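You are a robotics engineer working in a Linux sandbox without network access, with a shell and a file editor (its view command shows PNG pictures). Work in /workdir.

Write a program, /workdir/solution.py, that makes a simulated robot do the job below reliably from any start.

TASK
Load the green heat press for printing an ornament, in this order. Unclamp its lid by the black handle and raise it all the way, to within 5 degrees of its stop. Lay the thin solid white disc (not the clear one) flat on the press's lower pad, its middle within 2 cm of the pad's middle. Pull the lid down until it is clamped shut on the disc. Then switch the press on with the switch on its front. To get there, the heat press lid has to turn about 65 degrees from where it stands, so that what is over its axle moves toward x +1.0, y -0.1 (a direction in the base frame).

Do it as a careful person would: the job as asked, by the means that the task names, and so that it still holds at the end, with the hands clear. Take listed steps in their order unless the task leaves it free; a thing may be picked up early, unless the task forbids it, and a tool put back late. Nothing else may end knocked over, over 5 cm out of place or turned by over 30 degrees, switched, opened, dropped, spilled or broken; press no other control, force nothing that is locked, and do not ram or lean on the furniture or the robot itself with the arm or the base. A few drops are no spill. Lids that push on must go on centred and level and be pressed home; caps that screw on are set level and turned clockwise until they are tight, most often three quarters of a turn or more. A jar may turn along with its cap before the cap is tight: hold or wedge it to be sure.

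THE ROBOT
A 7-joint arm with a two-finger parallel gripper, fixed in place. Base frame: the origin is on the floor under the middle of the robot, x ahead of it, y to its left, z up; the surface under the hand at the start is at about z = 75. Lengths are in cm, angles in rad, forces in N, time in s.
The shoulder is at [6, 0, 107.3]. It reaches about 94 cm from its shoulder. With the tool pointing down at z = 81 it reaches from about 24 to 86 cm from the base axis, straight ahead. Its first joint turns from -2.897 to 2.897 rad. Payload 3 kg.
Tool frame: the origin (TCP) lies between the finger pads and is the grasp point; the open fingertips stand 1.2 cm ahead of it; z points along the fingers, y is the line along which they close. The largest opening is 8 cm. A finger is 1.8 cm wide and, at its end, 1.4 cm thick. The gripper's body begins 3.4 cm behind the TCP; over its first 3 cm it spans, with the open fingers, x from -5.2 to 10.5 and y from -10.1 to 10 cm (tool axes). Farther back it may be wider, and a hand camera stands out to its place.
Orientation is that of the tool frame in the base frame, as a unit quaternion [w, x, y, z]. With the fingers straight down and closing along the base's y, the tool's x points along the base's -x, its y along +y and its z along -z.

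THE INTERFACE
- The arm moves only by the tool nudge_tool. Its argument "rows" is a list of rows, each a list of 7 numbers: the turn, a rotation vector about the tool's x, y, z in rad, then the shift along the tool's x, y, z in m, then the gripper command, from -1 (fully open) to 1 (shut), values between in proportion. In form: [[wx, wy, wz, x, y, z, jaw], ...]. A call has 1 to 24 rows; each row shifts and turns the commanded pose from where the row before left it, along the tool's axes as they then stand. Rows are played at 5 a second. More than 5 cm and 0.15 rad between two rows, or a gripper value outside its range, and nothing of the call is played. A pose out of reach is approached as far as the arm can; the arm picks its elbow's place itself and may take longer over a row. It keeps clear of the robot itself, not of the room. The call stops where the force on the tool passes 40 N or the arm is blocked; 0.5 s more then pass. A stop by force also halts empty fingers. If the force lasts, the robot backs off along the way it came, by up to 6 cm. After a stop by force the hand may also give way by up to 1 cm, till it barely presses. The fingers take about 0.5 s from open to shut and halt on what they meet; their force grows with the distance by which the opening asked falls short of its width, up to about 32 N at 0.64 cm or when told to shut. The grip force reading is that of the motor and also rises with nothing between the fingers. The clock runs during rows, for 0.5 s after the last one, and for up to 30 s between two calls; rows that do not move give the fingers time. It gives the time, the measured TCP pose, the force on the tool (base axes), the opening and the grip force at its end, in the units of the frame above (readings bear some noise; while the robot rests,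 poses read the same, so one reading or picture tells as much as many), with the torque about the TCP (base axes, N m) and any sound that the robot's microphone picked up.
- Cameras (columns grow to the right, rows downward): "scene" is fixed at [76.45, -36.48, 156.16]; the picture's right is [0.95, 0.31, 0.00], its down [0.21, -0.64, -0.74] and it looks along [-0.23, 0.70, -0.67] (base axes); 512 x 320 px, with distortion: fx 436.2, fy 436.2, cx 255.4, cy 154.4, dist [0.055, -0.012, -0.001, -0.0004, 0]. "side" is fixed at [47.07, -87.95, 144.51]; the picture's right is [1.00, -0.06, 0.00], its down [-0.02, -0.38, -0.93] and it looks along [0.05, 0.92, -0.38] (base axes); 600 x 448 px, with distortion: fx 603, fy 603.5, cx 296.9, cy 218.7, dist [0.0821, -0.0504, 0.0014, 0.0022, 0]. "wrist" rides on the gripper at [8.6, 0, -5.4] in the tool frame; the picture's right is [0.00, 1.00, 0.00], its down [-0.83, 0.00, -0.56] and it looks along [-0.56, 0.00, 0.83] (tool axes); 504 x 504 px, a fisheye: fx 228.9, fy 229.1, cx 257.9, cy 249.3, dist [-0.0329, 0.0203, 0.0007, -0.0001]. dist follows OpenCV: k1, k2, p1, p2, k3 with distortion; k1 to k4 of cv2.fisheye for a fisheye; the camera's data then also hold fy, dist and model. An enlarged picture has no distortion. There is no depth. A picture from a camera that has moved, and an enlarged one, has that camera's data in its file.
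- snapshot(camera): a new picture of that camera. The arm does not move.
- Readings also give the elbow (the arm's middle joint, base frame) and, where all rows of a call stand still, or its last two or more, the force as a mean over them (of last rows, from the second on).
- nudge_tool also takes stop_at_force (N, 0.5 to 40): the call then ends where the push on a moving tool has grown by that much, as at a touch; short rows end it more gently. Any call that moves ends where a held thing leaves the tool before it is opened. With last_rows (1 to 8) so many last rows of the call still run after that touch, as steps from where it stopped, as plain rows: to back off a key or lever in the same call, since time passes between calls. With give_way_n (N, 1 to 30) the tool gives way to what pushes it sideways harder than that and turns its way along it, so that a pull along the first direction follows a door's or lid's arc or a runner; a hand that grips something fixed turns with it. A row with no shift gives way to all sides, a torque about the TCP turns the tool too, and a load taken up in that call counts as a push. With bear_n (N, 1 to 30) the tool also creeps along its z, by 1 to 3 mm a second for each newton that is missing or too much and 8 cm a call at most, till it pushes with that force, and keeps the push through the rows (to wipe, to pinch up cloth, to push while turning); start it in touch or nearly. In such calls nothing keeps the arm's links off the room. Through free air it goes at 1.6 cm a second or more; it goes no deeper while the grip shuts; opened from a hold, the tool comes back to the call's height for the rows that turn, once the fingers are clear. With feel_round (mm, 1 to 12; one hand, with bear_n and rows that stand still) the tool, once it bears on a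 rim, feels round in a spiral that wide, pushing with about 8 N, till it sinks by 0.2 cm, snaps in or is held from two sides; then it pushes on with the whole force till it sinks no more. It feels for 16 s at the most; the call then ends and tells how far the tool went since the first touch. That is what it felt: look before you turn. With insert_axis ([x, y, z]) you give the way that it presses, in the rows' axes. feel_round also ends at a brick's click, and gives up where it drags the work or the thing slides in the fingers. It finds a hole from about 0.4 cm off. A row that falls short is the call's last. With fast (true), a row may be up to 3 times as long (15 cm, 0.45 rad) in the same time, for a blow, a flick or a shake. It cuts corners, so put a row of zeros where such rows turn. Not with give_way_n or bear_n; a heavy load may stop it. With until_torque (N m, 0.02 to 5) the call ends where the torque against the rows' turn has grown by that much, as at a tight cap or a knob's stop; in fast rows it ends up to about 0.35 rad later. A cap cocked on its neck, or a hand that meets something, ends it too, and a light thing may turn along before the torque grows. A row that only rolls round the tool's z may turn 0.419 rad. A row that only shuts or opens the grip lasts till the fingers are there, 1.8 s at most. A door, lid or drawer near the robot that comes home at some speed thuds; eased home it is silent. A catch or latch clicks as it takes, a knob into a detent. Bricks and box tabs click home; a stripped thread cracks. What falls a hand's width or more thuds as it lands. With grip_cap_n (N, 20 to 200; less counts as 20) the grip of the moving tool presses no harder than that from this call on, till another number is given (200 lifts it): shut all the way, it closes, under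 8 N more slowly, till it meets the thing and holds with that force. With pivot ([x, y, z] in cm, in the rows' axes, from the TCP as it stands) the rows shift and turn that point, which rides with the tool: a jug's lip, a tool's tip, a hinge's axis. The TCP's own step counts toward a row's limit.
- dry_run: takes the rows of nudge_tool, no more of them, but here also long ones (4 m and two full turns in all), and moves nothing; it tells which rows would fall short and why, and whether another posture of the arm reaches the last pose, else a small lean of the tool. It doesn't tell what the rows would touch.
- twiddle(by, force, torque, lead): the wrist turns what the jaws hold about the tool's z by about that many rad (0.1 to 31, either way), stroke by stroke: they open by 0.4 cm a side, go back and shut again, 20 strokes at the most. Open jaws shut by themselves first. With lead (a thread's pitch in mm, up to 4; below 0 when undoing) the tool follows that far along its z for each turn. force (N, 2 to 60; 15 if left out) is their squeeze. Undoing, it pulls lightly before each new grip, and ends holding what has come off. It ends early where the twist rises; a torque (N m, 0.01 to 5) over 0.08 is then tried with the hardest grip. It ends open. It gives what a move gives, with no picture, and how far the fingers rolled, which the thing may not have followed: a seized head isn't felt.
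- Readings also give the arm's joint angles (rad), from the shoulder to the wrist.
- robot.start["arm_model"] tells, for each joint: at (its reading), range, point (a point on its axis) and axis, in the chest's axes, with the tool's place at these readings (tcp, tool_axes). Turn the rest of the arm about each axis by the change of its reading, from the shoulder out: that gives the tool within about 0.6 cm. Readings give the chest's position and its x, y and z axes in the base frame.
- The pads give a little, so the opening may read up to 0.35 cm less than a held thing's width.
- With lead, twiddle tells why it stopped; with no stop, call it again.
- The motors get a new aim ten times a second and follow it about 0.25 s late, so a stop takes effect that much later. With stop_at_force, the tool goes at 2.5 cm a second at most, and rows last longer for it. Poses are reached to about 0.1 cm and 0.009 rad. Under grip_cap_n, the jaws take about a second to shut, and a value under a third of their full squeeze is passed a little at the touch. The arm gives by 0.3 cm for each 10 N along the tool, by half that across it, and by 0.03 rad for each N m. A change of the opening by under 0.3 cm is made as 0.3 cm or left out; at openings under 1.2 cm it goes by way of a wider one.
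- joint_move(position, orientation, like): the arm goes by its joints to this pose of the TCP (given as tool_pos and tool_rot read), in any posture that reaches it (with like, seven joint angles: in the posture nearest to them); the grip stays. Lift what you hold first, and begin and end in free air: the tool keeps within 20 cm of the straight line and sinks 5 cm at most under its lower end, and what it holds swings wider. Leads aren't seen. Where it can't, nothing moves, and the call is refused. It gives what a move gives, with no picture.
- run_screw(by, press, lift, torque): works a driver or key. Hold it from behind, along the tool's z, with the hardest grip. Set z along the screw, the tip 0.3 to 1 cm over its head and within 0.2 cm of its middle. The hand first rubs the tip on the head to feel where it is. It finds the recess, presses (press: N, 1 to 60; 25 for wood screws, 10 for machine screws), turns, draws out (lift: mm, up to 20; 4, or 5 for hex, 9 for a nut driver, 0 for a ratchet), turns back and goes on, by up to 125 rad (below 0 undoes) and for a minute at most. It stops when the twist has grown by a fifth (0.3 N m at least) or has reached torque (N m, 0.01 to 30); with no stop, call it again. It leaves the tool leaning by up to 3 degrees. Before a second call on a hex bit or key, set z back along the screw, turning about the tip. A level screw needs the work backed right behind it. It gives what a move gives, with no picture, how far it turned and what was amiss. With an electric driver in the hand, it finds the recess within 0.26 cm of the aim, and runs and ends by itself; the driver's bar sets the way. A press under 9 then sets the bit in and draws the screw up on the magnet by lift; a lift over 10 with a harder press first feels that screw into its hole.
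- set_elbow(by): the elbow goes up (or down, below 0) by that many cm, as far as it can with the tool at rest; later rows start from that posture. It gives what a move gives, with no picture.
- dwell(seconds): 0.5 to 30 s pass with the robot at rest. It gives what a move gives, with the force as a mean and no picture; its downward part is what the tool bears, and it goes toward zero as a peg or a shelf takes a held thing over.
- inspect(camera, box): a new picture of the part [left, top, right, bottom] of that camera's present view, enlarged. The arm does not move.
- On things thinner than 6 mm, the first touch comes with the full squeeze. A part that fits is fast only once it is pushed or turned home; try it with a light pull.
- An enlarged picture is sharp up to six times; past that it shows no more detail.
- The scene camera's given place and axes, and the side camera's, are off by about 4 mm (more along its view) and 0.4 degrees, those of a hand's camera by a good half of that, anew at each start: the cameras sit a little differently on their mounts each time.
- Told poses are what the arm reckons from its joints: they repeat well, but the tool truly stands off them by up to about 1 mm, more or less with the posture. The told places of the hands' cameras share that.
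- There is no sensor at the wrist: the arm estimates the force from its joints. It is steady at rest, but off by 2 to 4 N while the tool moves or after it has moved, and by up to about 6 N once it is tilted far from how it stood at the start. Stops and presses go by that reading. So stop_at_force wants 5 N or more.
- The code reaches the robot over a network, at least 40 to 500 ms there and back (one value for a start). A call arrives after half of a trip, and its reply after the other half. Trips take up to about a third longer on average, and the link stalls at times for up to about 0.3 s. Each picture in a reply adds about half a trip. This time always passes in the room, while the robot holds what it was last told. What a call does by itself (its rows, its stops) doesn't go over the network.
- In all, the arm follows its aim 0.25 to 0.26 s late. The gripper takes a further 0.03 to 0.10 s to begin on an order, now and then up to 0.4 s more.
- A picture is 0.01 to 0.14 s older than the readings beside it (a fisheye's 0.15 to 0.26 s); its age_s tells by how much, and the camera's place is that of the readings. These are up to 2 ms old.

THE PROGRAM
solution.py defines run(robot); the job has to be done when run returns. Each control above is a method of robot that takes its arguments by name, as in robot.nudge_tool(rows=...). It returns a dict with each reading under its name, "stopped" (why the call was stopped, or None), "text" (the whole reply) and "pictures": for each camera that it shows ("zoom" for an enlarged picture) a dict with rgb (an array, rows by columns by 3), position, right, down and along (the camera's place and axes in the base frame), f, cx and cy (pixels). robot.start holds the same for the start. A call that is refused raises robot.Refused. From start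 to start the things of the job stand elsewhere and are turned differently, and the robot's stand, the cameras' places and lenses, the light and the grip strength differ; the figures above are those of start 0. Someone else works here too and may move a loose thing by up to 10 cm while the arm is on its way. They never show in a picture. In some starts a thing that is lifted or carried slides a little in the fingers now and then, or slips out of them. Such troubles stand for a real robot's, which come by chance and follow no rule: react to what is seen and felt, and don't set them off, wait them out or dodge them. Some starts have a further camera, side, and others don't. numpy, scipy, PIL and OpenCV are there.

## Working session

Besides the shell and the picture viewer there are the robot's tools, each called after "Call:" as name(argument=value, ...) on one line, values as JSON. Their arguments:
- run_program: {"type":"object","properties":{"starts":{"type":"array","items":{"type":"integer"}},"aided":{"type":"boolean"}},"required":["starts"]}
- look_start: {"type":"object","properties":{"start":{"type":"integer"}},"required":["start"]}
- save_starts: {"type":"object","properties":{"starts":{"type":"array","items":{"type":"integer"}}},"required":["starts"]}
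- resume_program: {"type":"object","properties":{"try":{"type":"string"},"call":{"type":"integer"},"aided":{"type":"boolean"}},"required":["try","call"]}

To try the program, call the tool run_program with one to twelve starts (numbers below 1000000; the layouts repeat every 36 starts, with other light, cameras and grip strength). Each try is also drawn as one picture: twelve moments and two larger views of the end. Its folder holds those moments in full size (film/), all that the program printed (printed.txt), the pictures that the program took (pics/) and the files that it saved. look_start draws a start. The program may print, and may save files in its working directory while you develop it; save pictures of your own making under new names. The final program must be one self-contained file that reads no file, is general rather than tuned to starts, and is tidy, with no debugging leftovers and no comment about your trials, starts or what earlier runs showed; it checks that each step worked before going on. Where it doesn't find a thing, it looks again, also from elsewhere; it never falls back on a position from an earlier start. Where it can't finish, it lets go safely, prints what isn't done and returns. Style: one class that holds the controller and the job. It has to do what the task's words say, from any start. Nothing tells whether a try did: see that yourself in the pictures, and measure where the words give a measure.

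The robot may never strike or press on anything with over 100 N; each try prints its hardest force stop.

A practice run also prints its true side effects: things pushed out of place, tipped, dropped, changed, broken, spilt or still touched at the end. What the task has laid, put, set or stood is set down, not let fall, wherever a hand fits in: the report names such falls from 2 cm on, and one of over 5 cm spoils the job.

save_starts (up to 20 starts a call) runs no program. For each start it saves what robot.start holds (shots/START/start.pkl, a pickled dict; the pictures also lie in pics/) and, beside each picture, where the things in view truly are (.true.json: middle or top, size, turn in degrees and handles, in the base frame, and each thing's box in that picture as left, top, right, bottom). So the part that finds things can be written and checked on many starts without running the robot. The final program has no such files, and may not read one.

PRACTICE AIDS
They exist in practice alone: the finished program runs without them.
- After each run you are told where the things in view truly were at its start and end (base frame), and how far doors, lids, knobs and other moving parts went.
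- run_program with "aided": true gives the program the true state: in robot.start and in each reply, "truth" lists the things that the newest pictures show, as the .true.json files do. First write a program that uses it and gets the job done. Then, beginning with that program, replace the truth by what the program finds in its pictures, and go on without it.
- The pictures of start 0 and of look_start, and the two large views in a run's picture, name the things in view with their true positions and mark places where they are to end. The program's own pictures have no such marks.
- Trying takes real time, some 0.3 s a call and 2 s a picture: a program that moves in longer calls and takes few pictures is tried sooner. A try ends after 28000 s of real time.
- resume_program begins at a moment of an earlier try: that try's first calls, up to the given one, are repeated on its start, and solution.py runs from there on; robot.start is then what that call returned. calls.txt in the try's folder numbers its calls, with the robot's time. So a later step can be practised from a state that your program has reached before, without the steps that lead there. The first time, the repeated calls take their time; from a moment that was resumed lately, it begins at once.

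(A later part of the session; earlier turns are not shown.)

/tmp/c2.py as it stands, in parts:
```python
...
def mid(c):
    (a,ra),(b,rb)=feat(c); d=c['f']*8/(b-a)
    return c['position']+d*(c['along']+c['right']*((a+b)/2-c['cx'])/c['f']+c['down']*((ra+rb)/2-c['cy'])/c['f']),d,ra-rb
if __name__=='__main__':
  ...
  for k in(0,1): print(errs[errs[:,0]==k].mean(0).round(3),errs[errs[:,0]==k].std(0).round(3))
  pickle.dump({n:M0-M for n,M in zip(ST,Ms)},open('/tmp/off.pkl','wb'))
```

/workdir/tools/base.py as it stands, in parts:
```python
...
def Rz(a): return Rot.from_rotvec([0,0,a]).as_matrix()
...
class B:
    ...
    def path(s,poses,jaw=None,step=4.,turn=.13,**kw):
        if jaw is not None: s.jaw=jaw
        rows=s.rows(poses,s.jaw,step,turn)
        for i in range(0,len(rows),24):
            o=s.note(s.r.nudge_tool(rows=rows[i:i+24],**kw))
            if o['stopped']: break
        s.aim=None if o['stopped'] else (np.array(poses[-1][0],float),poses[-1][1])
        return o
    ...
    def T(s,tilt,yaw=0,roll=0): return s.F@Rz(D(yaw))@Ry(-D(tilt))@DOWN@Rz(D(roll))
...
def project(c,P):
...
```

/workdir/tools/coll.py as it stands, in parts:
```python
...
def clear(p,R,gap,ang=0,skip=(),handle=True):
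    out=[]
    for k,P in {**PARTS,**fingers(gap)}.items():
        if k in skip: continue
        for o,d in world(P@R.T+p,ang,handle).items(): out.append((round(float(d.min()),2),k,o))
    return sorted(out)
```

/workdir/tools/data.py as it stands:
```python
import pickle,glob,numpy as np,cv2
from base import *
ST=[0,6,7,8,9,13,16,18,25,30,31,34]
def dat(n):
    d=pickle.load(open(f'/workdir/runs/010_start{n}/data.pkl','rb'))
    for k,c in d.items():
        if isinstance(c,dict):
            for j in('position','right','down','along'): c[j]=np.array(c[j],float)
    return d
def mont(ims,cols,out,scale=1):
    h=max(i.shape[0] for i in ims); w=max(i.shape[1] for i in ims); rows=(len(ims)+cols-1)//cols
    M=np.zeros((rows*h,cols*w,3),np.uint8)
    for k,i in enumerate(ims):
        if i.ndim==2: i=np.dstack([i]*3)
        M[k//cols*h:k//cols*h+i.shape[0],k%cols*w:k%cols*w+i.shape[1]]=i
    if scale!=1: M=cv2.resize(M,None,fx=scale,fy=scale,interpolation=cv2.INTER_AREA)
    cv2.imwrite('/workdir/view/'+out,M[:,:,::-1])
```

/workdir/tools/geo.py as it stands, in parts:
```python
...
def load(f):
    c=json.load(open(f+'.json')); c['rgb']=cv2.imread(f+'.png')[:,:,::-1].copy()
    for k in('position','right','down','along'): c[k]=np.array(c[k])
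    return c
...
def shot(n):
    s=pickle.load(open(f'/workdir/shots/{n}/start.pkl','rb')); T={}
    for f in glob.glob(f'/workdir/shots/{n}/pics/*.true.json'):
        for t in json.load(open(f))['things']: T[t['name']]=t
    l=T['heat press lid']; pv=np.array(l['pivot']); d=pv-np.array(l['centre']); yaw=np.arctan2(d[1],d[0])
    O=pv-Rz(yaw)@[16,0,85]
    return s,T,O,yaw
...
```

```bash
cd /workdir; export PYTHONPATH=$PYTHONPATH:tools; cat > /tmp/c3.py <<'E'
from data import *
import sys; sys.path.insert(0,'/tmp')
from c2 import *
good=[n for n in ST if n!=8]
A={n:dat(n) for n in good}; Ms={}
for n,d in A.items():
    c=d['low']; Ms[n]=c['R'].T@(mid(c)[0]-c['p'])
M0=np.mean(list(Ms.values()),0); M0[1]=0; print(M0)
pickle.dump({n:M0-M for n,M in Ms.items()},open('/tmp/off.pkl','wb'))
y=np.arange(3,6.5,.01); z=np.arange(2.6,-2.4,-.01); Z,Y=np.meshgrid(z,y,indexing='ij'); acc=[]
for n,d in A.items():
    c=dict(d['low']); c['position']=c['position']+c['R']@(M0-Ms[n]); ims=[]
    for s in(1,-1):
        P=np.stack([0*Y,s*Y,Z],-1)@c['R'].T+c['p']; q=project(c,P).astype(np.float32)
        I=cv2.remap(c['rgb'].astype(np.float32).mean(2),q[...,0],q[...,1],cv2.INTER_LINEAR,borderValue=np.nan); ims.append(I/np.nanpercentile(I,95))
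    acc.append(np.hstack(ims))
I=np.nanmean(acc,0); I=np.dstack([np.clip(np.nan_to_num(I)*300,0,255).astype(np.uint8)]*3)
I=cv2.resize(I,None,fx=2,fy=2)
for k in np.arange(3,6.5,.5):
    for o in(0,700): x=int((k-3)*200)+o; cv2.line(I,(x,0),(x,1000),(255,0,0),1); cv2.putText(I,str(k),(x+2,14),0,.45,(255,0,0))
for k in np.arange(-2,2.6,.5): r=int((2.6-k)*200); cv2.line(I,(0,r),(1400,r),(255,0,0),1); cv2.putText(I,str(k),(2,r-2),0,.45,(255,0,0))
mont([I],1,'pad.png')
E
python /tmp/c3.py
```

```text
[0.01654996 0.         1.67306393]/tmp/c3.py:17: RuntimeWarning: Mean of empty slice
  I=np.nanmean(acc,0); I=np.dstack([np.clip(np.nan_to_num(I)*300,0,255).astype(np.uint8)]*3)
```

View /workdir/view/pad.png

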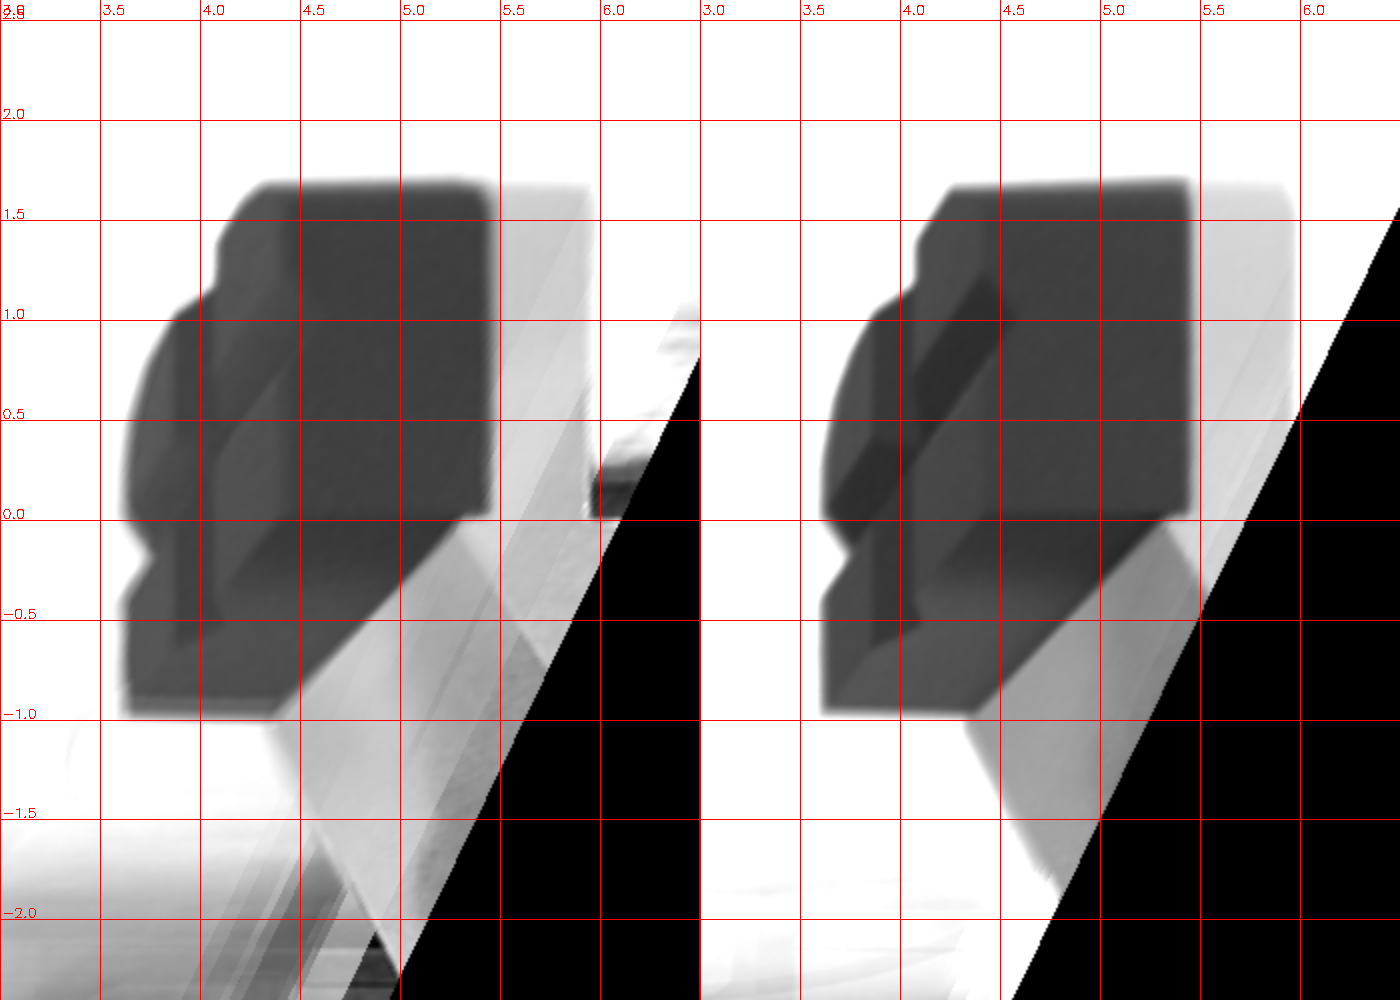

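```bash
cd /workdir; export PYTHONPATH=$PYTHONPATH:tools; cat > /tmp/c4.py <<'E'
from data import *
off=pickle.load(open('/tmp/off.pkl','rb')); A={n:dat(n) for n in off}
def avg(k,P):
    acc=[]
    for n,d in A.items():
        c=dict(d[k]); c['position']=c['position']+c['R']@off[n]
        q=project(c,P@Rz(d['yaw']).T+d['O']).astype(np.float32)
        I=cv2.remap(c['rgb'].astype(np.float32),q[...,0],q[...,1],cv2.INTER_LINEAR); acc.append(I)
    return np.clip(np.mean(acc,0)*1.4,0,255).astype(np.uint8)
res=.02
def gridv(I,z0,z1):
    for v in range(-11,12):
        x=int((11-v)/res); cv2.line(I,(x,0),(x,8),(255,0,255),1); cv2.putText(I,str(v),(x+2,18),0,.4,(255,0,255))
    for z in np.arange(np.ceil(z0),z1):
        r=int((z1-z)/res); cv2.line(I,(0,r),(20,r),(255,0,255),1); cv2.putText(I,str(int(z)),(22,r+4),0,.4,(255,0,255))
    return I
ims=[]
for u,z0,z1 in((-9,74.5,80),(-8.3,81,86.5)):
    Z,V=np.meshgrid(np.arange(z1,z0,-res),np.arange(11,-11,-res),indexing='ij'); P=np.stack([0*Z+u,V,Z],-1)
    for k in('radial','front'): ims.append(gridv(avg(k,P),z0,z1))
mont(ims,1,'m1.png')
E
python /tmp/c4.py
```

```text
(no output)
```

View /workdir/view/m1.png

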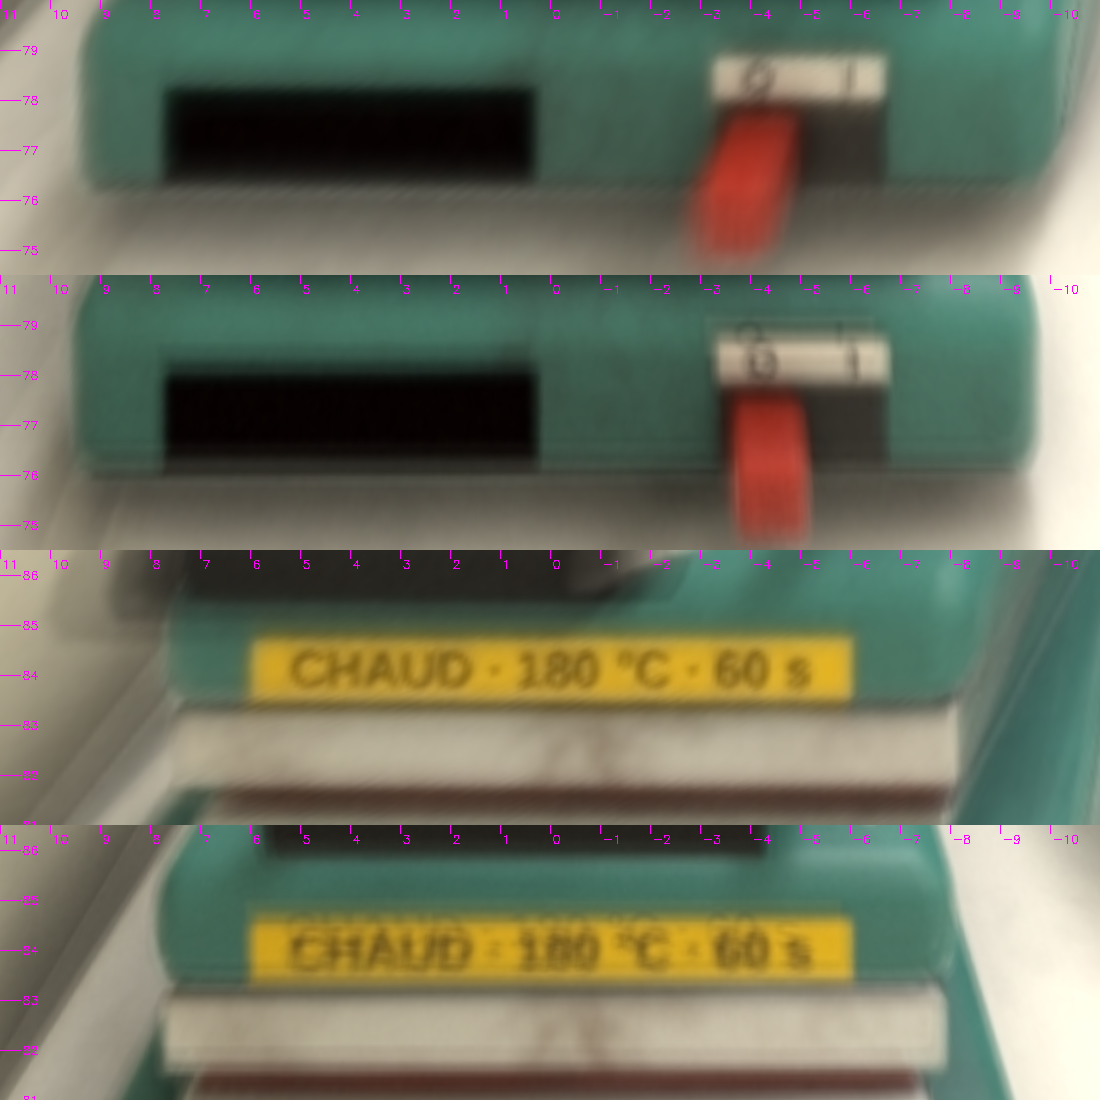

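```bash
cd /workdir; export PYTHONPATH=$PYTHONPATH:tools; cat > tools/per.py <<'E'
import cv2
import numpy as np
from scipy.ndimage import map_coordinates
from scipy.spatial.transform import Rotation

TABLE = 75.0
PIVOT = np.array([16.0, 0.0, 85.0])

def turn(axis, degrees):
    return Rotation.from_euler(axis, degrees, degrees=True).as_matrix()

def project(pic, points):
    """Columns and rows at which base-frame points appear in a picture."""
    rel = np.asarray(points, float) - pic["position"]
    x, y, z = (rel @ np.asarray(pic[axis]) for axis in ("right", "down", "along"))
    k = pic.get("dist")
    if pic.get("model") == "fisheye":
        radius = np.hypot(x, y) + 1e-9
        angle = np.arctan2(radius, z)
        gain = angle * np.polyval([*k[::-1], 1], angle ** 2) / radius
    else:
        gain = 1 / np.maximum(z, 1e-3)
        if k is not None:
            gain = gain * np.polyval([k[1], k[0], 1], np.minimum((x * x + y * y) * gain ** 2, 2))
    return np.stack([pic["cx"] + pic["f"] * gain * x, pic["cy"] + pic.get("fy", pic["f"]) * gain * y], -1)

def sample(image, pic, points):
    at = project(pic, points)
    return map_coordinates(image, [at[..., 1], at[..., 0]], order=1, mode="nearest")

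def shades(pic, blur):
    r, g, b = cv2.split(cv2.GaussianBlur(pic["rgb"].astype(np.float32), (0, 0), max(blur, 0.6)))
    light = np.log((r + g + b) / 3 + 8)
    teal = (g - r) / (g + r + 10)
    return {"light": light, "dark": -light, "teal": teal, "grey": -teal,
            "yellow": (np.minimum(r, g) - b) / (np.minimum(r, g) + b + 10),
            "red": (r - np.maximum(g, b)) / (r + np.maximum(g, b) + 10),
            "brown": (r - b) / (r + b + 10)}

def polygon(shade, strength, corners, spacing=0.4):
    corners = np.array(corners, float)
    following = np.roll(corners, -1, 0)
    axis = np.cross(corners, following).sum(0)
    points, normals = [], []
    for a, b in zip(corners, following):
        count = max(1, round(np.linalg.norm(b - a) / spacing))
        inward = np.cross(axis, b - a)
        points += [a + (b - a) * (i + 0.5) / count for i in range(count)]
        normals += [inward / np.linalg.norm(inward)] * count
    return shade, strength, np.array(points), np.array(normals)

def plate(shade, strength, u, v0, v1, z0, z1):
    return polygon(shade, strength, [(u, v0, z0), (u, v1, z0), (u, v1, z1), (u, v0, z1)])

def fit(pic, marks, place, guess, span, unit, coarse, fine=0.06):
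    best, span, unit, reach = np.array(guess, float), np.array(span, float), np.array(unit, float), coarse
    middle = place(best[None], marks[0][2]).mean((0, 1))
    pixels_per_cm = pic["f"] / np.linalg.norm(middle - pic["position"])
    step = reach
    while step > 0.008:
        images = shades(pic, 0.5 * reach * pixels_per_cm)
        axes = [np.arange(-n, n + 1) * step * k for n, k in zip(np.ceil(span / unit / step - 1e-6), unit)]
        grid = best + np.stack(np.meshgrid(*axes, indexing="ij"), -1).reshape(-1, len(best))
        scores = np.mean([np.tanh((sample(images[shade], pic, place(grid, points + reach * normals))
                                   - sample(images[shade], pic, place(grid, points - reach * normals))) / strength).mean(1)
                          for shade, strength, points, normals in marks], 0)
        best, span = grid[scores.argmax()], 1.5 * step * unit
        step, reach = step / 2, max(reach / 2, fine)
    return best, scores.max()

def on_table(poses, points):
    c, s = np.cos(np.radians(poses[:, 2:3])), np.sin(np.radians(poses[:, 2:3]))
    u, v, z = points.T
    return np.stack([poses[:, :1] + c * u - s * v, poses[:, 1:2] + s * u + c * v, z + 0 * c], -1)

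PAD_OUTLINE = [(3.61, -0.97), (4.36, -0.98), (5.31, 0.02), (5.46, 0.02), (5.46, 1.70), (4.27, 1.68), (4.08, 1.38),
               (4.08, 1.16), (3.86, 1.03), (3.68, 0.62), (3.61, 0.03), (3.75, -0.18), (3.61, -0.39)]
FINGERS = [polygon("dark", 0.8, [(0, side * y, z) for y, z in PAD_OUTLINE], 0.2) for side in (1, -1)]
E
cat > /tmp/t1.py <<'E'
from data import *
import per,time
off=pickle.load(open('/tmp/off.pkl','rb')); new={}
for n in ST:
    d=dat(n); s=f'{n} {off.get(n,np.zeros(3)).round(2)}'
    for k in('low','survey'):
        c=d[k]; t=time.time()
        b,sc=per.fit(c,per.FINGERS,lambda g,P:c['p']+(P-g[:,None])@c['R'].T,[0,0,0],[.8]*3,[1]*3,.2,.06)
        s+=f' | {k} {b.round(2)} {sc:.2f} {time.time()-t:.1f}s'
        if k=='low': new[n]=b
    print(s)
pickle.dump(new,open('/tmp/off2.pkl','wb')); print(np.mean(list(new.values()),0),np.std(list(new.values()),0))
E
python /tmp/t1.py
```

```text
0 [ 0.08 -0.21  0.01] | low [ 0.1  -0.22  0.  ] 0.78 0.1s | survey [ 0.08 -0.26  0.02] 0.44 0.0s
6 [-0.19  0.02  0.22] | low [-0.19  0.02  0.22] 0.78 0.1s | survey [-0.21  0.02  0.22] 0.54 0.0s
7 [ 0.21  0.19 -0.32] | low [ 0.21  0.19 -0.31] 0.85 0.1s | survey [ 0.2   0.18 -0.25] 0.58 0.0s
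8 [0. 0. 0.] | low [ 0.1  -0.02 -0.21] 0.80 0.1s | survey [ 0.21 -0.04 -0.25] 0.58 0.0s
9 [ 0.48  0.29 -0.35] | low [ 0.5   0.29 -0.35] 0.81 0.1s | survey [ 0.51  0.3  -0.35] 0.61 0.0s
13 [ 0.14  0.05 -0.14] | low [ 0.18  0.04 -0.15] 0.81 0.1s | survey [ 0.16  0.05 -0.2 ] 0.50 0.1s
16 [-0.24  0.01 -0.01] | low [-0.22  0.01  0.  ] 0.84 0.1s | survey [-0.12 -0.04  0.  ] 0.53 0.0s
18 [ 0.04 -0.01 -0.1 ] | low [ 0.08 -0.01 -0.11] 0.81 0.1s | survey [ 0.12  0.   -0.12] 0.52 0.0s
25 [-0.6  -0.07  0.24] | low [-0.6  -0.06  0.26] 0.73 0.1s | survey [-0.55 -0.1   0.28] 0.63 0.0s
30 [ 0.08  0.23 -0.03] | low [ 0.11  0.24 -0.05] 0.77 0.1s | survey [0.12 0.19 0.  ] 0.55 0.0s
31 [-0.08 -0.07  0.45] | low [-0.09 -0.08  0.44] 0.68 0.1s | survey [-0.06 -0.09  0.5 ] 0.57 0.0s
34 [ 0.08 -0.2   0.04] | low [ 0.1  -0.2   0.04] 0.80 0.1s | survey [ 0.21 -0.16  0.01] 0.51 0.1s
[ 0.02291667  0.015625   -0.01875   ] [0.26159732 0.15122116 0.22566453]
```

```bash
cd /workdir; export PYTHONPATH=$PYTHONPATH:tools; cat > /tmp/t2.py <<'E'
from data import *
import per,time
from scipy.optimize import minimize
off=pickle.load(open('/tmp/off2.pkl','rb')); V=[]
for n in ST:
    d=dat(n)
    for k in('radial','front')+(('high',) if n in(9,18) else ()):
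        c=dict(d[k]); c['position']=c['position']+c['R']@off[n]; V.append((n,k,c,np.array([[*d['O'][:2],np.degrees(d['yaw'])]]),per.shades(c,1.3)))
def sc(m,reach=.12):
    sh,st,P,N=m
    return np.mean([np.tanh((per.sample(I[sh],c,per.on_table(g,P+reach*N))-per.sample(I[sh],c,per.on_table(g,P-reach*N)))/st).mean() for n,k,c,g,I in V])
def rectp(sh,st,u,v0,v1,z0,z1,n=(16,4)):
    P=[];N=[]
    for t in (np.arange(n[0])+.5)/n[0]: P+=[(u,v0+t*(v1-v0),z0),(u,v0+t*(v1-v0),z1)]; N+=[(0,0,1),(0,0,-1)]
    for t in (np.arange(n[1])+.5)/n[1]: P+=[(u,v0,z0+t*(z1-z0)),(u,v1,z0+t*(z1-z0))]; N+=[(0,1,0),(0,-1,0)]
    return sh,st,np.array(P),np.array(N)
for name,sh,st,x in(('label','yellow',.8,[-8.3,-6,6,83.45,84.65]),('disp','dark',1.,[-9,.3,7.7,76.3,78.1]),('strip','light',.8,[-9,-6.75,-3.25,77.9,78.8]),('strip','grey',.4,[-9,-6.75,-3.25,77.9,78.8])):
    r=minimize(lambda x:-sc(rectp(sh,st,*x)),x,method='Nelder-Mead',options=dict(initial_simplex=np.vstack([x,x+.1*np.eye(5)]),xatol=.005,fatol=1e-5)); print(name,sh,r.x.round(2),-r.fun,sc(rectp(sh,st,*x)))
def bar(u0,u1,w,z):
    P=[(u,s*w,z) for u in np.linspace(u0+.5,u1,12) for s in(1,-1)]+[(u0,v,z) for v in np.linspace(-1.5,1.5,5)]
    N=[(0,-s,0) for u in range(12) for s in(1,-1)]+[(1,0,0)]*5
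    return 'grey',.3,np.array(P),np.array(N)
x=np.array([-2.5,2.1,86.3]); r=minimize(lambda x:-sc(bar(x[0],7,x[1],x[2])),x,method='Nelder-Mead',options=dict(initial_simplex=np.vstack([x,x+.2*np.eye(3)]))); print(r.x,r.fun)
E
python /tmp/t2.py
```

```text
label yellow [-8.21 -6.06  6.07 83.33 84.66] 0.2847595512866974 0.27413338
disp dark [-8.99  0.36  7.67 76.44 78.05] 0.5193535685539246 0.50335
strip light [-9.05 -6.71 -3.29 77.98 78.87] 0.3693107068538666 0.36573073
strip grey [-8.98 -6.77 -3.21 78.27 78.92] 0.11873403936624527 0.073262796
[-2.44519931  2.58688358 85.86472303] -0.23868674039840698
```

```bash
cd /workdir; export PYTHONPATH=$PYTHONPATH:tools; cat >> tools/per.py <<'E'
FRONT = [plate("dark", 1.0, -9.0, 0.35, 7.68, 76.4, 78.05), plate("light", 0.8, -9.0, -6.72, -3.28, 77.98, 78.87)]
LABEL = plate("yellow", 0.5, -8.22, -6.05, 6.05, 83.35, 84.66)
E
cat > /tmp/t3.py <<'E'
from data import *
import per,time
off=pickle.load(open('/tmp/off2.pkl','rb')); rng=np.random.default_rng(0)
def err(b,d): return np.r_[Rz(d['yaw'])[:2,:2].T@(b[:2]-d['O'][:2]),b[2]-np.degrees(d['yaw'])]
E=[]
for n in ST:
    d=dat(n); C={}
    for k in('radial','front'):
        c=dict(d[k]); c['position']=c['position']+c['R']@off[n]; C[k]=c
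    az=np.degrees(np.arctan2(d['O'][1],d['O'][0]-6)); g=[*(d['O'][:2]+rng.uniform(-4,4,2)),az-10]; t=time.time()
    b,s=per.fit(C['radial'],[per.LABEL,*per.FRONT],per.on_table,g,[7,7,50],[1,1,6],.6,.12); t=time.time()-t
    b2,s2=per.fit(C['front'],[per.LABEL,*per.FRONT],per.on_table,b,[2,2,10],[1,1,6],.4,.12)
    b3,s3=per.fit(C['front'],per.FRONT,per.on_table,b,[2,2,10],[1,1,6],.4,.12)
    print(n,err(b,d),round(s,2),round(t,1),'|',err(b2,d),round(s2,2),'|',err(b3,d),round(s3,2)); E.append([err(x,d) for x in(b,b2,b3)])
print(np.mean(E,0),np.std(E,0))
E
python /tmp/t3.py
```

```text
0 [-0.31476549 -0.09773682 -0.26562349] 0.58 0.5 | [-0.27878792 -0.07059158 -0.11562349] 0.69 | [-0.27805864 -0.08307029 -0.19062349] 0.74
6 [ 0.08918852 -0.16545257 -0.45197745] 0.55 0.3 | [-0.23868044 -0.05575664 -0.07697745] 0.68 | [-0.23998054 -0.06818885 -0.15197745] 0.74
7 [ 0.01241191 -0.03545538 -0.08880092] 0.69 0.3 | [-0.16258809 -0.06045538  0.06119908] 0.73 | [-0.16258809 -0.07295538 -0.01380092] 0.78
8 [ 0.08222689  0.0325386  -0.35437278] 0.58 0.3 | [ 0.0742116  -0.03069316 -0.27937278] 0.7 | [ 0.0742116  -0.03069316 -0.27937278] 0.75
9 [-0.07307078 -0.07726978 -0.54600108] 0.64 0.3 | [-0.20523164 -0.17264277 -0.24600108] 0.72 | [-0.20450237 -0.18512147 -0.24600108] 0.78
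13 [ 0.11745343 -0.124967   -0.47542779] 0.53 0.4 | [-0.02004657 -0.137467   -0.25042779] 0.67 | [-0.02004657 -0.149967   -0.25042779] 0.75
16 [ 0.11076428  0.02148234 -0.2839881 ] 0.55 0.3 | [ 0.01746531 -0.08029095 -0.3589881 ] 0.69 | [ 0.00752428 -0.07271295 -0.3589881 ] 0.75
18 [ 0.30911857  0.29274496 -0.72206635] 0.55 0.3 | [ 0.05911857  0.00524496 -0.49706635] 0.7 | [ 0.05911857  0.00524496 -0.49706635] 0.75
25 [ 0.05497482  0.13568204 -0.24922729] 0.6 0.3 | [ 0.3024622   0.20639272 -0.17422729] 0.69 | [ 0.29362336  0.21523155 -0.17422729] 0.77
30 [-0.05542988 -0.05600223 -0.46437205] 0.52 0.4 | [-0.05542988 -0.03100223 -0.38937205] 0.66 | [-0.06792988 -0.04350223 -0.46437205] 0.71
31 [0.01405737 0.05051621 0.12168365] 0.62 0.4 | [-0.14844263  0.12551621  0.27168365] 0.71 | [-0.16094263  0.12551621  0.34668365] 0.78
34 [-0.04726389 -0.02889664 -0.60636604] 0.56 0.4 | [ 0.04503268 -0.15543751 -0.53136604] 0.71 | [ 0.0326395  -0.1570682  -0.53136604] 0.78
[[ 0.02497215 -0.00440136 -0.36554497]
 [-0.05090973 -0.03809861 -0.21554497]
 [-0.05557762 -0.04310723 -0.23429497]] [[0.14199407 0.11961454 0.22196992]
 [0.15823838 0.10564166 0.22001493]
 [0.15635291 0.11039048 0.22852032]]
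```

```bash
cd /workdir; export PYTHONPATH=$PYTHONPATH:tools; cat > /tmp/t4.py <<'E'
from data import *
from geo import shot
import per,time
from scipy import ndimage
def spot(pic):
    xs=np.arange(-100,100.1,1.); X,Y=np.meshgrid(xs,xs,indexing='ij'); P=np.stack([X,Y,np.full_like(X,83.)],-1)
    r,g,b=cv2.split(cv2.GaussianBlur(pic['rgb'].astype(np.float32),(0,0),1))
    grey=[np.median(c[(r+g+b)>np.percentile(r+g+b,60)]) for c in(r,g,b)]; r,b=r*grey[1]/grey[0],b*grey[1]/grey[2]
    m=((g-r)/(g+r+10)>.16)&((b-r)>.5*(g-r))&(b<1.12*g)
    q=per.project(pic,P); ok=((P-pic['position'])@pic['along']>0)&(np.hypot(X,Y)<100)&(np.hypot(X,Y)>30)
    M=ndimage.map_coordinates(m.astype(np.float32),[q[...,1],q[...,0]],order=1)*ok
    S=ndimage.gaussian_filter(M,6); i=np.unravel_index(S.argmax(),S.shape)
    return P[i],S.max()
for n in range(36):
    s,T,O,yaw=shot(n); o=f'{n}'
    for k in('scene','wrist','side'):
        if k not in s['pictures']: continue
        c=s['pictures'][k]
        for j in('position','right','down','along'): c[j]=np.array(c[j])
        p,sc=spot(c); o+=f' | {k} {(Rz(yaw).T@(p-O))[:2].round(0)} {sc:.2f}'
    print(o)
E
python /tmp/t4.py
```

```text
0 | scene [ 3. -4.] 0.57 | wrist [ 3. -4.] 0.60 | side [-0. -3.] 0.55
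1 | scene [-2. -2.] 0.51 | wrist [4. 0.] 0.48 | side [-4. -1.] 0.40
2 | scene [ 1. -2.] 0.54 | wrist [ 6. -1.] 0.43 | side [ 0. -1.] 0.62
3 | scene [-3. -1.] 0.43 | wrist [ 0. -3.] 0.52 | side [-1.  0.] 0.51
4 | scene [ 0. -3.] 0.56 | wrist [5. 1.] 0.43 | side [-4.  0.] 0.38
5 | scene [-1. -1.] 0.49 | wrist [-2. -5.] 0.49 | side [ 0. -1.] 0.48
6 | scene [ 3. -5.] 0.59 | wrist [5. 3.] 0.33 | side [-3. -0.] 0.45
7 | scene [-2. -2.] 0.48 | wrist [6. 2.] 0.41 | side [ 0. -1.] 0.58
8 | scene [-1. -1.] 0.54 | wrist [ 4. -5.] 0.57 | side [ 1. -2.] 0.57
9 | scene [-2. -4.] 0.48 | wrist [ 0. -5.] 0.52 | side [-1. -2.] 0.55
10 | scene [-2. -2.] 0.47 | wrist [ 2. -5.] 0.58 | side [-2.  3.] 0.44
11 | scene [-2. -3.] 0.53 | wrist [ 1. -5.] 0.56 | side [4. 3.] 0.71
12 | scene [ 5. -4.] 0.63 | wrist [ 5. -5.] 0.65 | side [-2. -0.] 0.52
13 | scene [ 4. -1.] 0.51 | wrist [ 2. -5.] 0.60 | side [-2. -3.] 0.52
14 | scene [ 2. -4.] 0.58 | wrist [ 4. -4.] 0.45 | side [0. 1.] 0.64
15 | scene [-3. -2.] 0.37 | wrist [ 2. -4.] 0.57 | side [-0. -3.] 0.47
16 | scene [ 3. -4.] 0.60 | wrist [ 1. -5.] 0.51 | side [-0. -2.] 0.61
17 | scene [ 0. -4.] 0.55 | wrist [ 2. -2.] 0.51 | side [-1. -3.] 0.52
18 | scene [ 2. -4.] 0.62 | wrist [ 2. -3.] 0.59 | side [-2.  1.] 0.50
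19 | scene [-1. -1.] 0.51 | wrist [ 3. -5.] 0.57 | side [-1. -2.] 0.56
20 | scene [-2. -1.] 0.47 | wrist [ 2. -5.] 0.58 | side [-2.  1.] 0.49
21 | scene [-3. -2.] 0.46 | wrist [ 2. -4.] 0.62 | side [-2. -3.] 0.47
22 | scene [-2. -3.] 0.50 | wrist [ 3. -4.] 0.58 | side [-3.  1.] 0.40
23 | scene [ 1. -1.] 0.55 | wrist [6. 3.] 0.32 | side [-1. -1.] 0.50
24 | scene [-2. -1.] 0.49 | wrist [8. 2.] 0.40 | side [1. 0.] 0.66
25 | scene [-2. -2.] 0.47 | wrist [ 4. -5.] 0.59 | side [-2. -0.] 0.47
26 | scene [-1. -3.] 0.52 | wrist [ 3. -4.] 0.54 | side [ 1. -2.] 0.57
27 | scene [ 1. -3.] 0.61 | wrist [ 2. -7.] 0.38 | side [ 1. -1.] 0.62
28 | scene [ 0. -2.] 0.57 | wrist [-5. -4.] 0.31 | side [1. 1.] 0.65
29 | scene [ 1. -1.] 0.52 | wrist [ 3. -6.] 0.52 | side [-1.  0.] 0.55
30 | scene [4. 2.] 0.41 | wrist [ 3. -5.] 0.60 | side [-4. -3.] 0.41
31 | scene [-2. -2.] 0.47 | wrist [ 3. -5.] 0.52 | side [-4.  0.] 0.35
32 | scene [ 0. -3.] 0.53 | wrist [ 3. -5.] 0.54 | side [ 1. -1.] 0.55
33 | scene [ 1. -2.] 0.54 | wrist [ 2. -5.] 0.58 | side [-1. -4.] 0.53
34 | scene [ 1. -3.] 0.56 | wrist [ 6. -4.] 0.39 | side [-2. -1.] 0.51
35 | scene [-1. -3.] 0.54 | wrist [ 4. -3.] 0.51 | side [ 1. -1.] 0.57
```

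```bash
cd /workdir; export PYTHONPATH=$PYTHONPATH:tools; cat > /tmp/t5.py <<'E'
from data import *
from geo import shot
import per,time
from scipy import ndimage
off=pickle.load(open('/tmp/off2.pkl','rb'))
def rectify(c,d,res=.15,z=75.3):
    U,V=np.meshgrid(np.arange(-50,8,res),np.arange(-70,18,res),indexing='ij'); P=np.stack([U,V,np.full_like(U,z)],-1)@Rz(d['yaw']).T+d['O']
    q=per.project(c,P); ok=(q>=0).all(-1)&(q[...,0]<c['rgb'].shape[1]-1)&(q[...,1]<c['rgb'].shape[0]-1)
    return P,per.sample(per.shades(c,.6)['light'],c,P),ok
def ring(L,res):
    S=np.zeros_like(L); n=32
    for a in np.arange(n)*2*np.pi/n:
        def sh(r): return cv2.warpAffine(L,np.float32([[1,0,r*np.sin(a)/res],[0,1,r*np.cos(a)/res]]),L.shape[::-1],flags=cv2.INTER_LINEAR|cv2.WARP_INVERSE_MAP,borderMode=cv2.BORDER_REPLICATE)
        S+=np.tanh((sh(3.35)-sh(3.9))/.05)/n
    return S
ims=[]
for n in ST:
    d=dat(n); T=shot(n)[1]; clear=[np.array(t['centre']) for k,t in T.items() if 'clear' in k or 'acrylic' in k]
    o=f'{n}'
    for k in('survey','scene'):
        c=dict(d[k]); 
        if k=='survey': c['position']=c['position']+c['R']@off[n]
        P,L,ok=rectify(c,d); S=ring(L,.15)*ok; t=np.array(d['survey']['disc']); o+=f' | {k}'
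        if n in(0,8,9,31): ims.append(np.hstack([np.clip(np.exp(L),0,255),np.clip(S*255,0,255)]).astype(np.uint8))
        for j in range(4):
            i=np.unravel_index(S.argmax(),S.shape); p=P[i]; tag='W' if np.linalg.norm((p-t)[:2])<1.2 else 'C' if clear and np.linalg.norm((p-clear[0])[:2])<1.5 else '-'
            o+=f' {tag}{S.max():.2f}'; S[np.linalg.norm(P-p,axis=-1)<3]=0
    print(o)
print(T.keys())
mont(ims,2,'ring.png',.7)
E
python /tmp/t5.py
```

```text
0 | survey W0.97 -0.82 -0.75 -0.67 | scene W0.92 -0.60 -0.57 -0.57
6 | survey W0.91 -0.81 -0.77 -0.76 | scene W0.85 -0.67 -0.64 -0.58
7 | survey W0.98 -0.82 -0.79 -0.72 | scene W0.84 -0.70 -0.69 -0.67
8 | survey W0.99 -0.92 -0.78 -0.66 | scene -0.96 -0.74 -0.68 -0.68
9 | survey W1.00 -0.87 -0.76 -0.71 | scene W0.90 -0.64 -0.60 -0.57
13 | survey W0.98 -0.80 -0.80 -0.73 | scene -0.90 -0.72 -0.66 -0.64
16 | survey W0.95 -0.79 -0.74 -0.70 | scene W0.90 -0.69 -0.67 -0.67
18 | survey W0.99 -0.76 -0.74 -0.73 | scene W0.92 -0.68 -0.66 -0.64
25 | survey W0.97 C0.82 -0.81 -0.77 | scene W0.97 -0.67 -0.58 -0.56
30 | survey W0.94 -0.77 -0.76 -0.74 | scene W0.97 -0.76 -0.70 -0.69
31 | survey W0.97 -0.84 -0.78 -0.71 | scene W0.81 -0.73 -0.67 -0.65
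34 | survey W0.93 -0.79 -0.74 -0.66 | scene W0.96 -0.71 -0.64 -0.62
dict_keys(['heat press lid', 'white print blank', 'heat press switch'])
```

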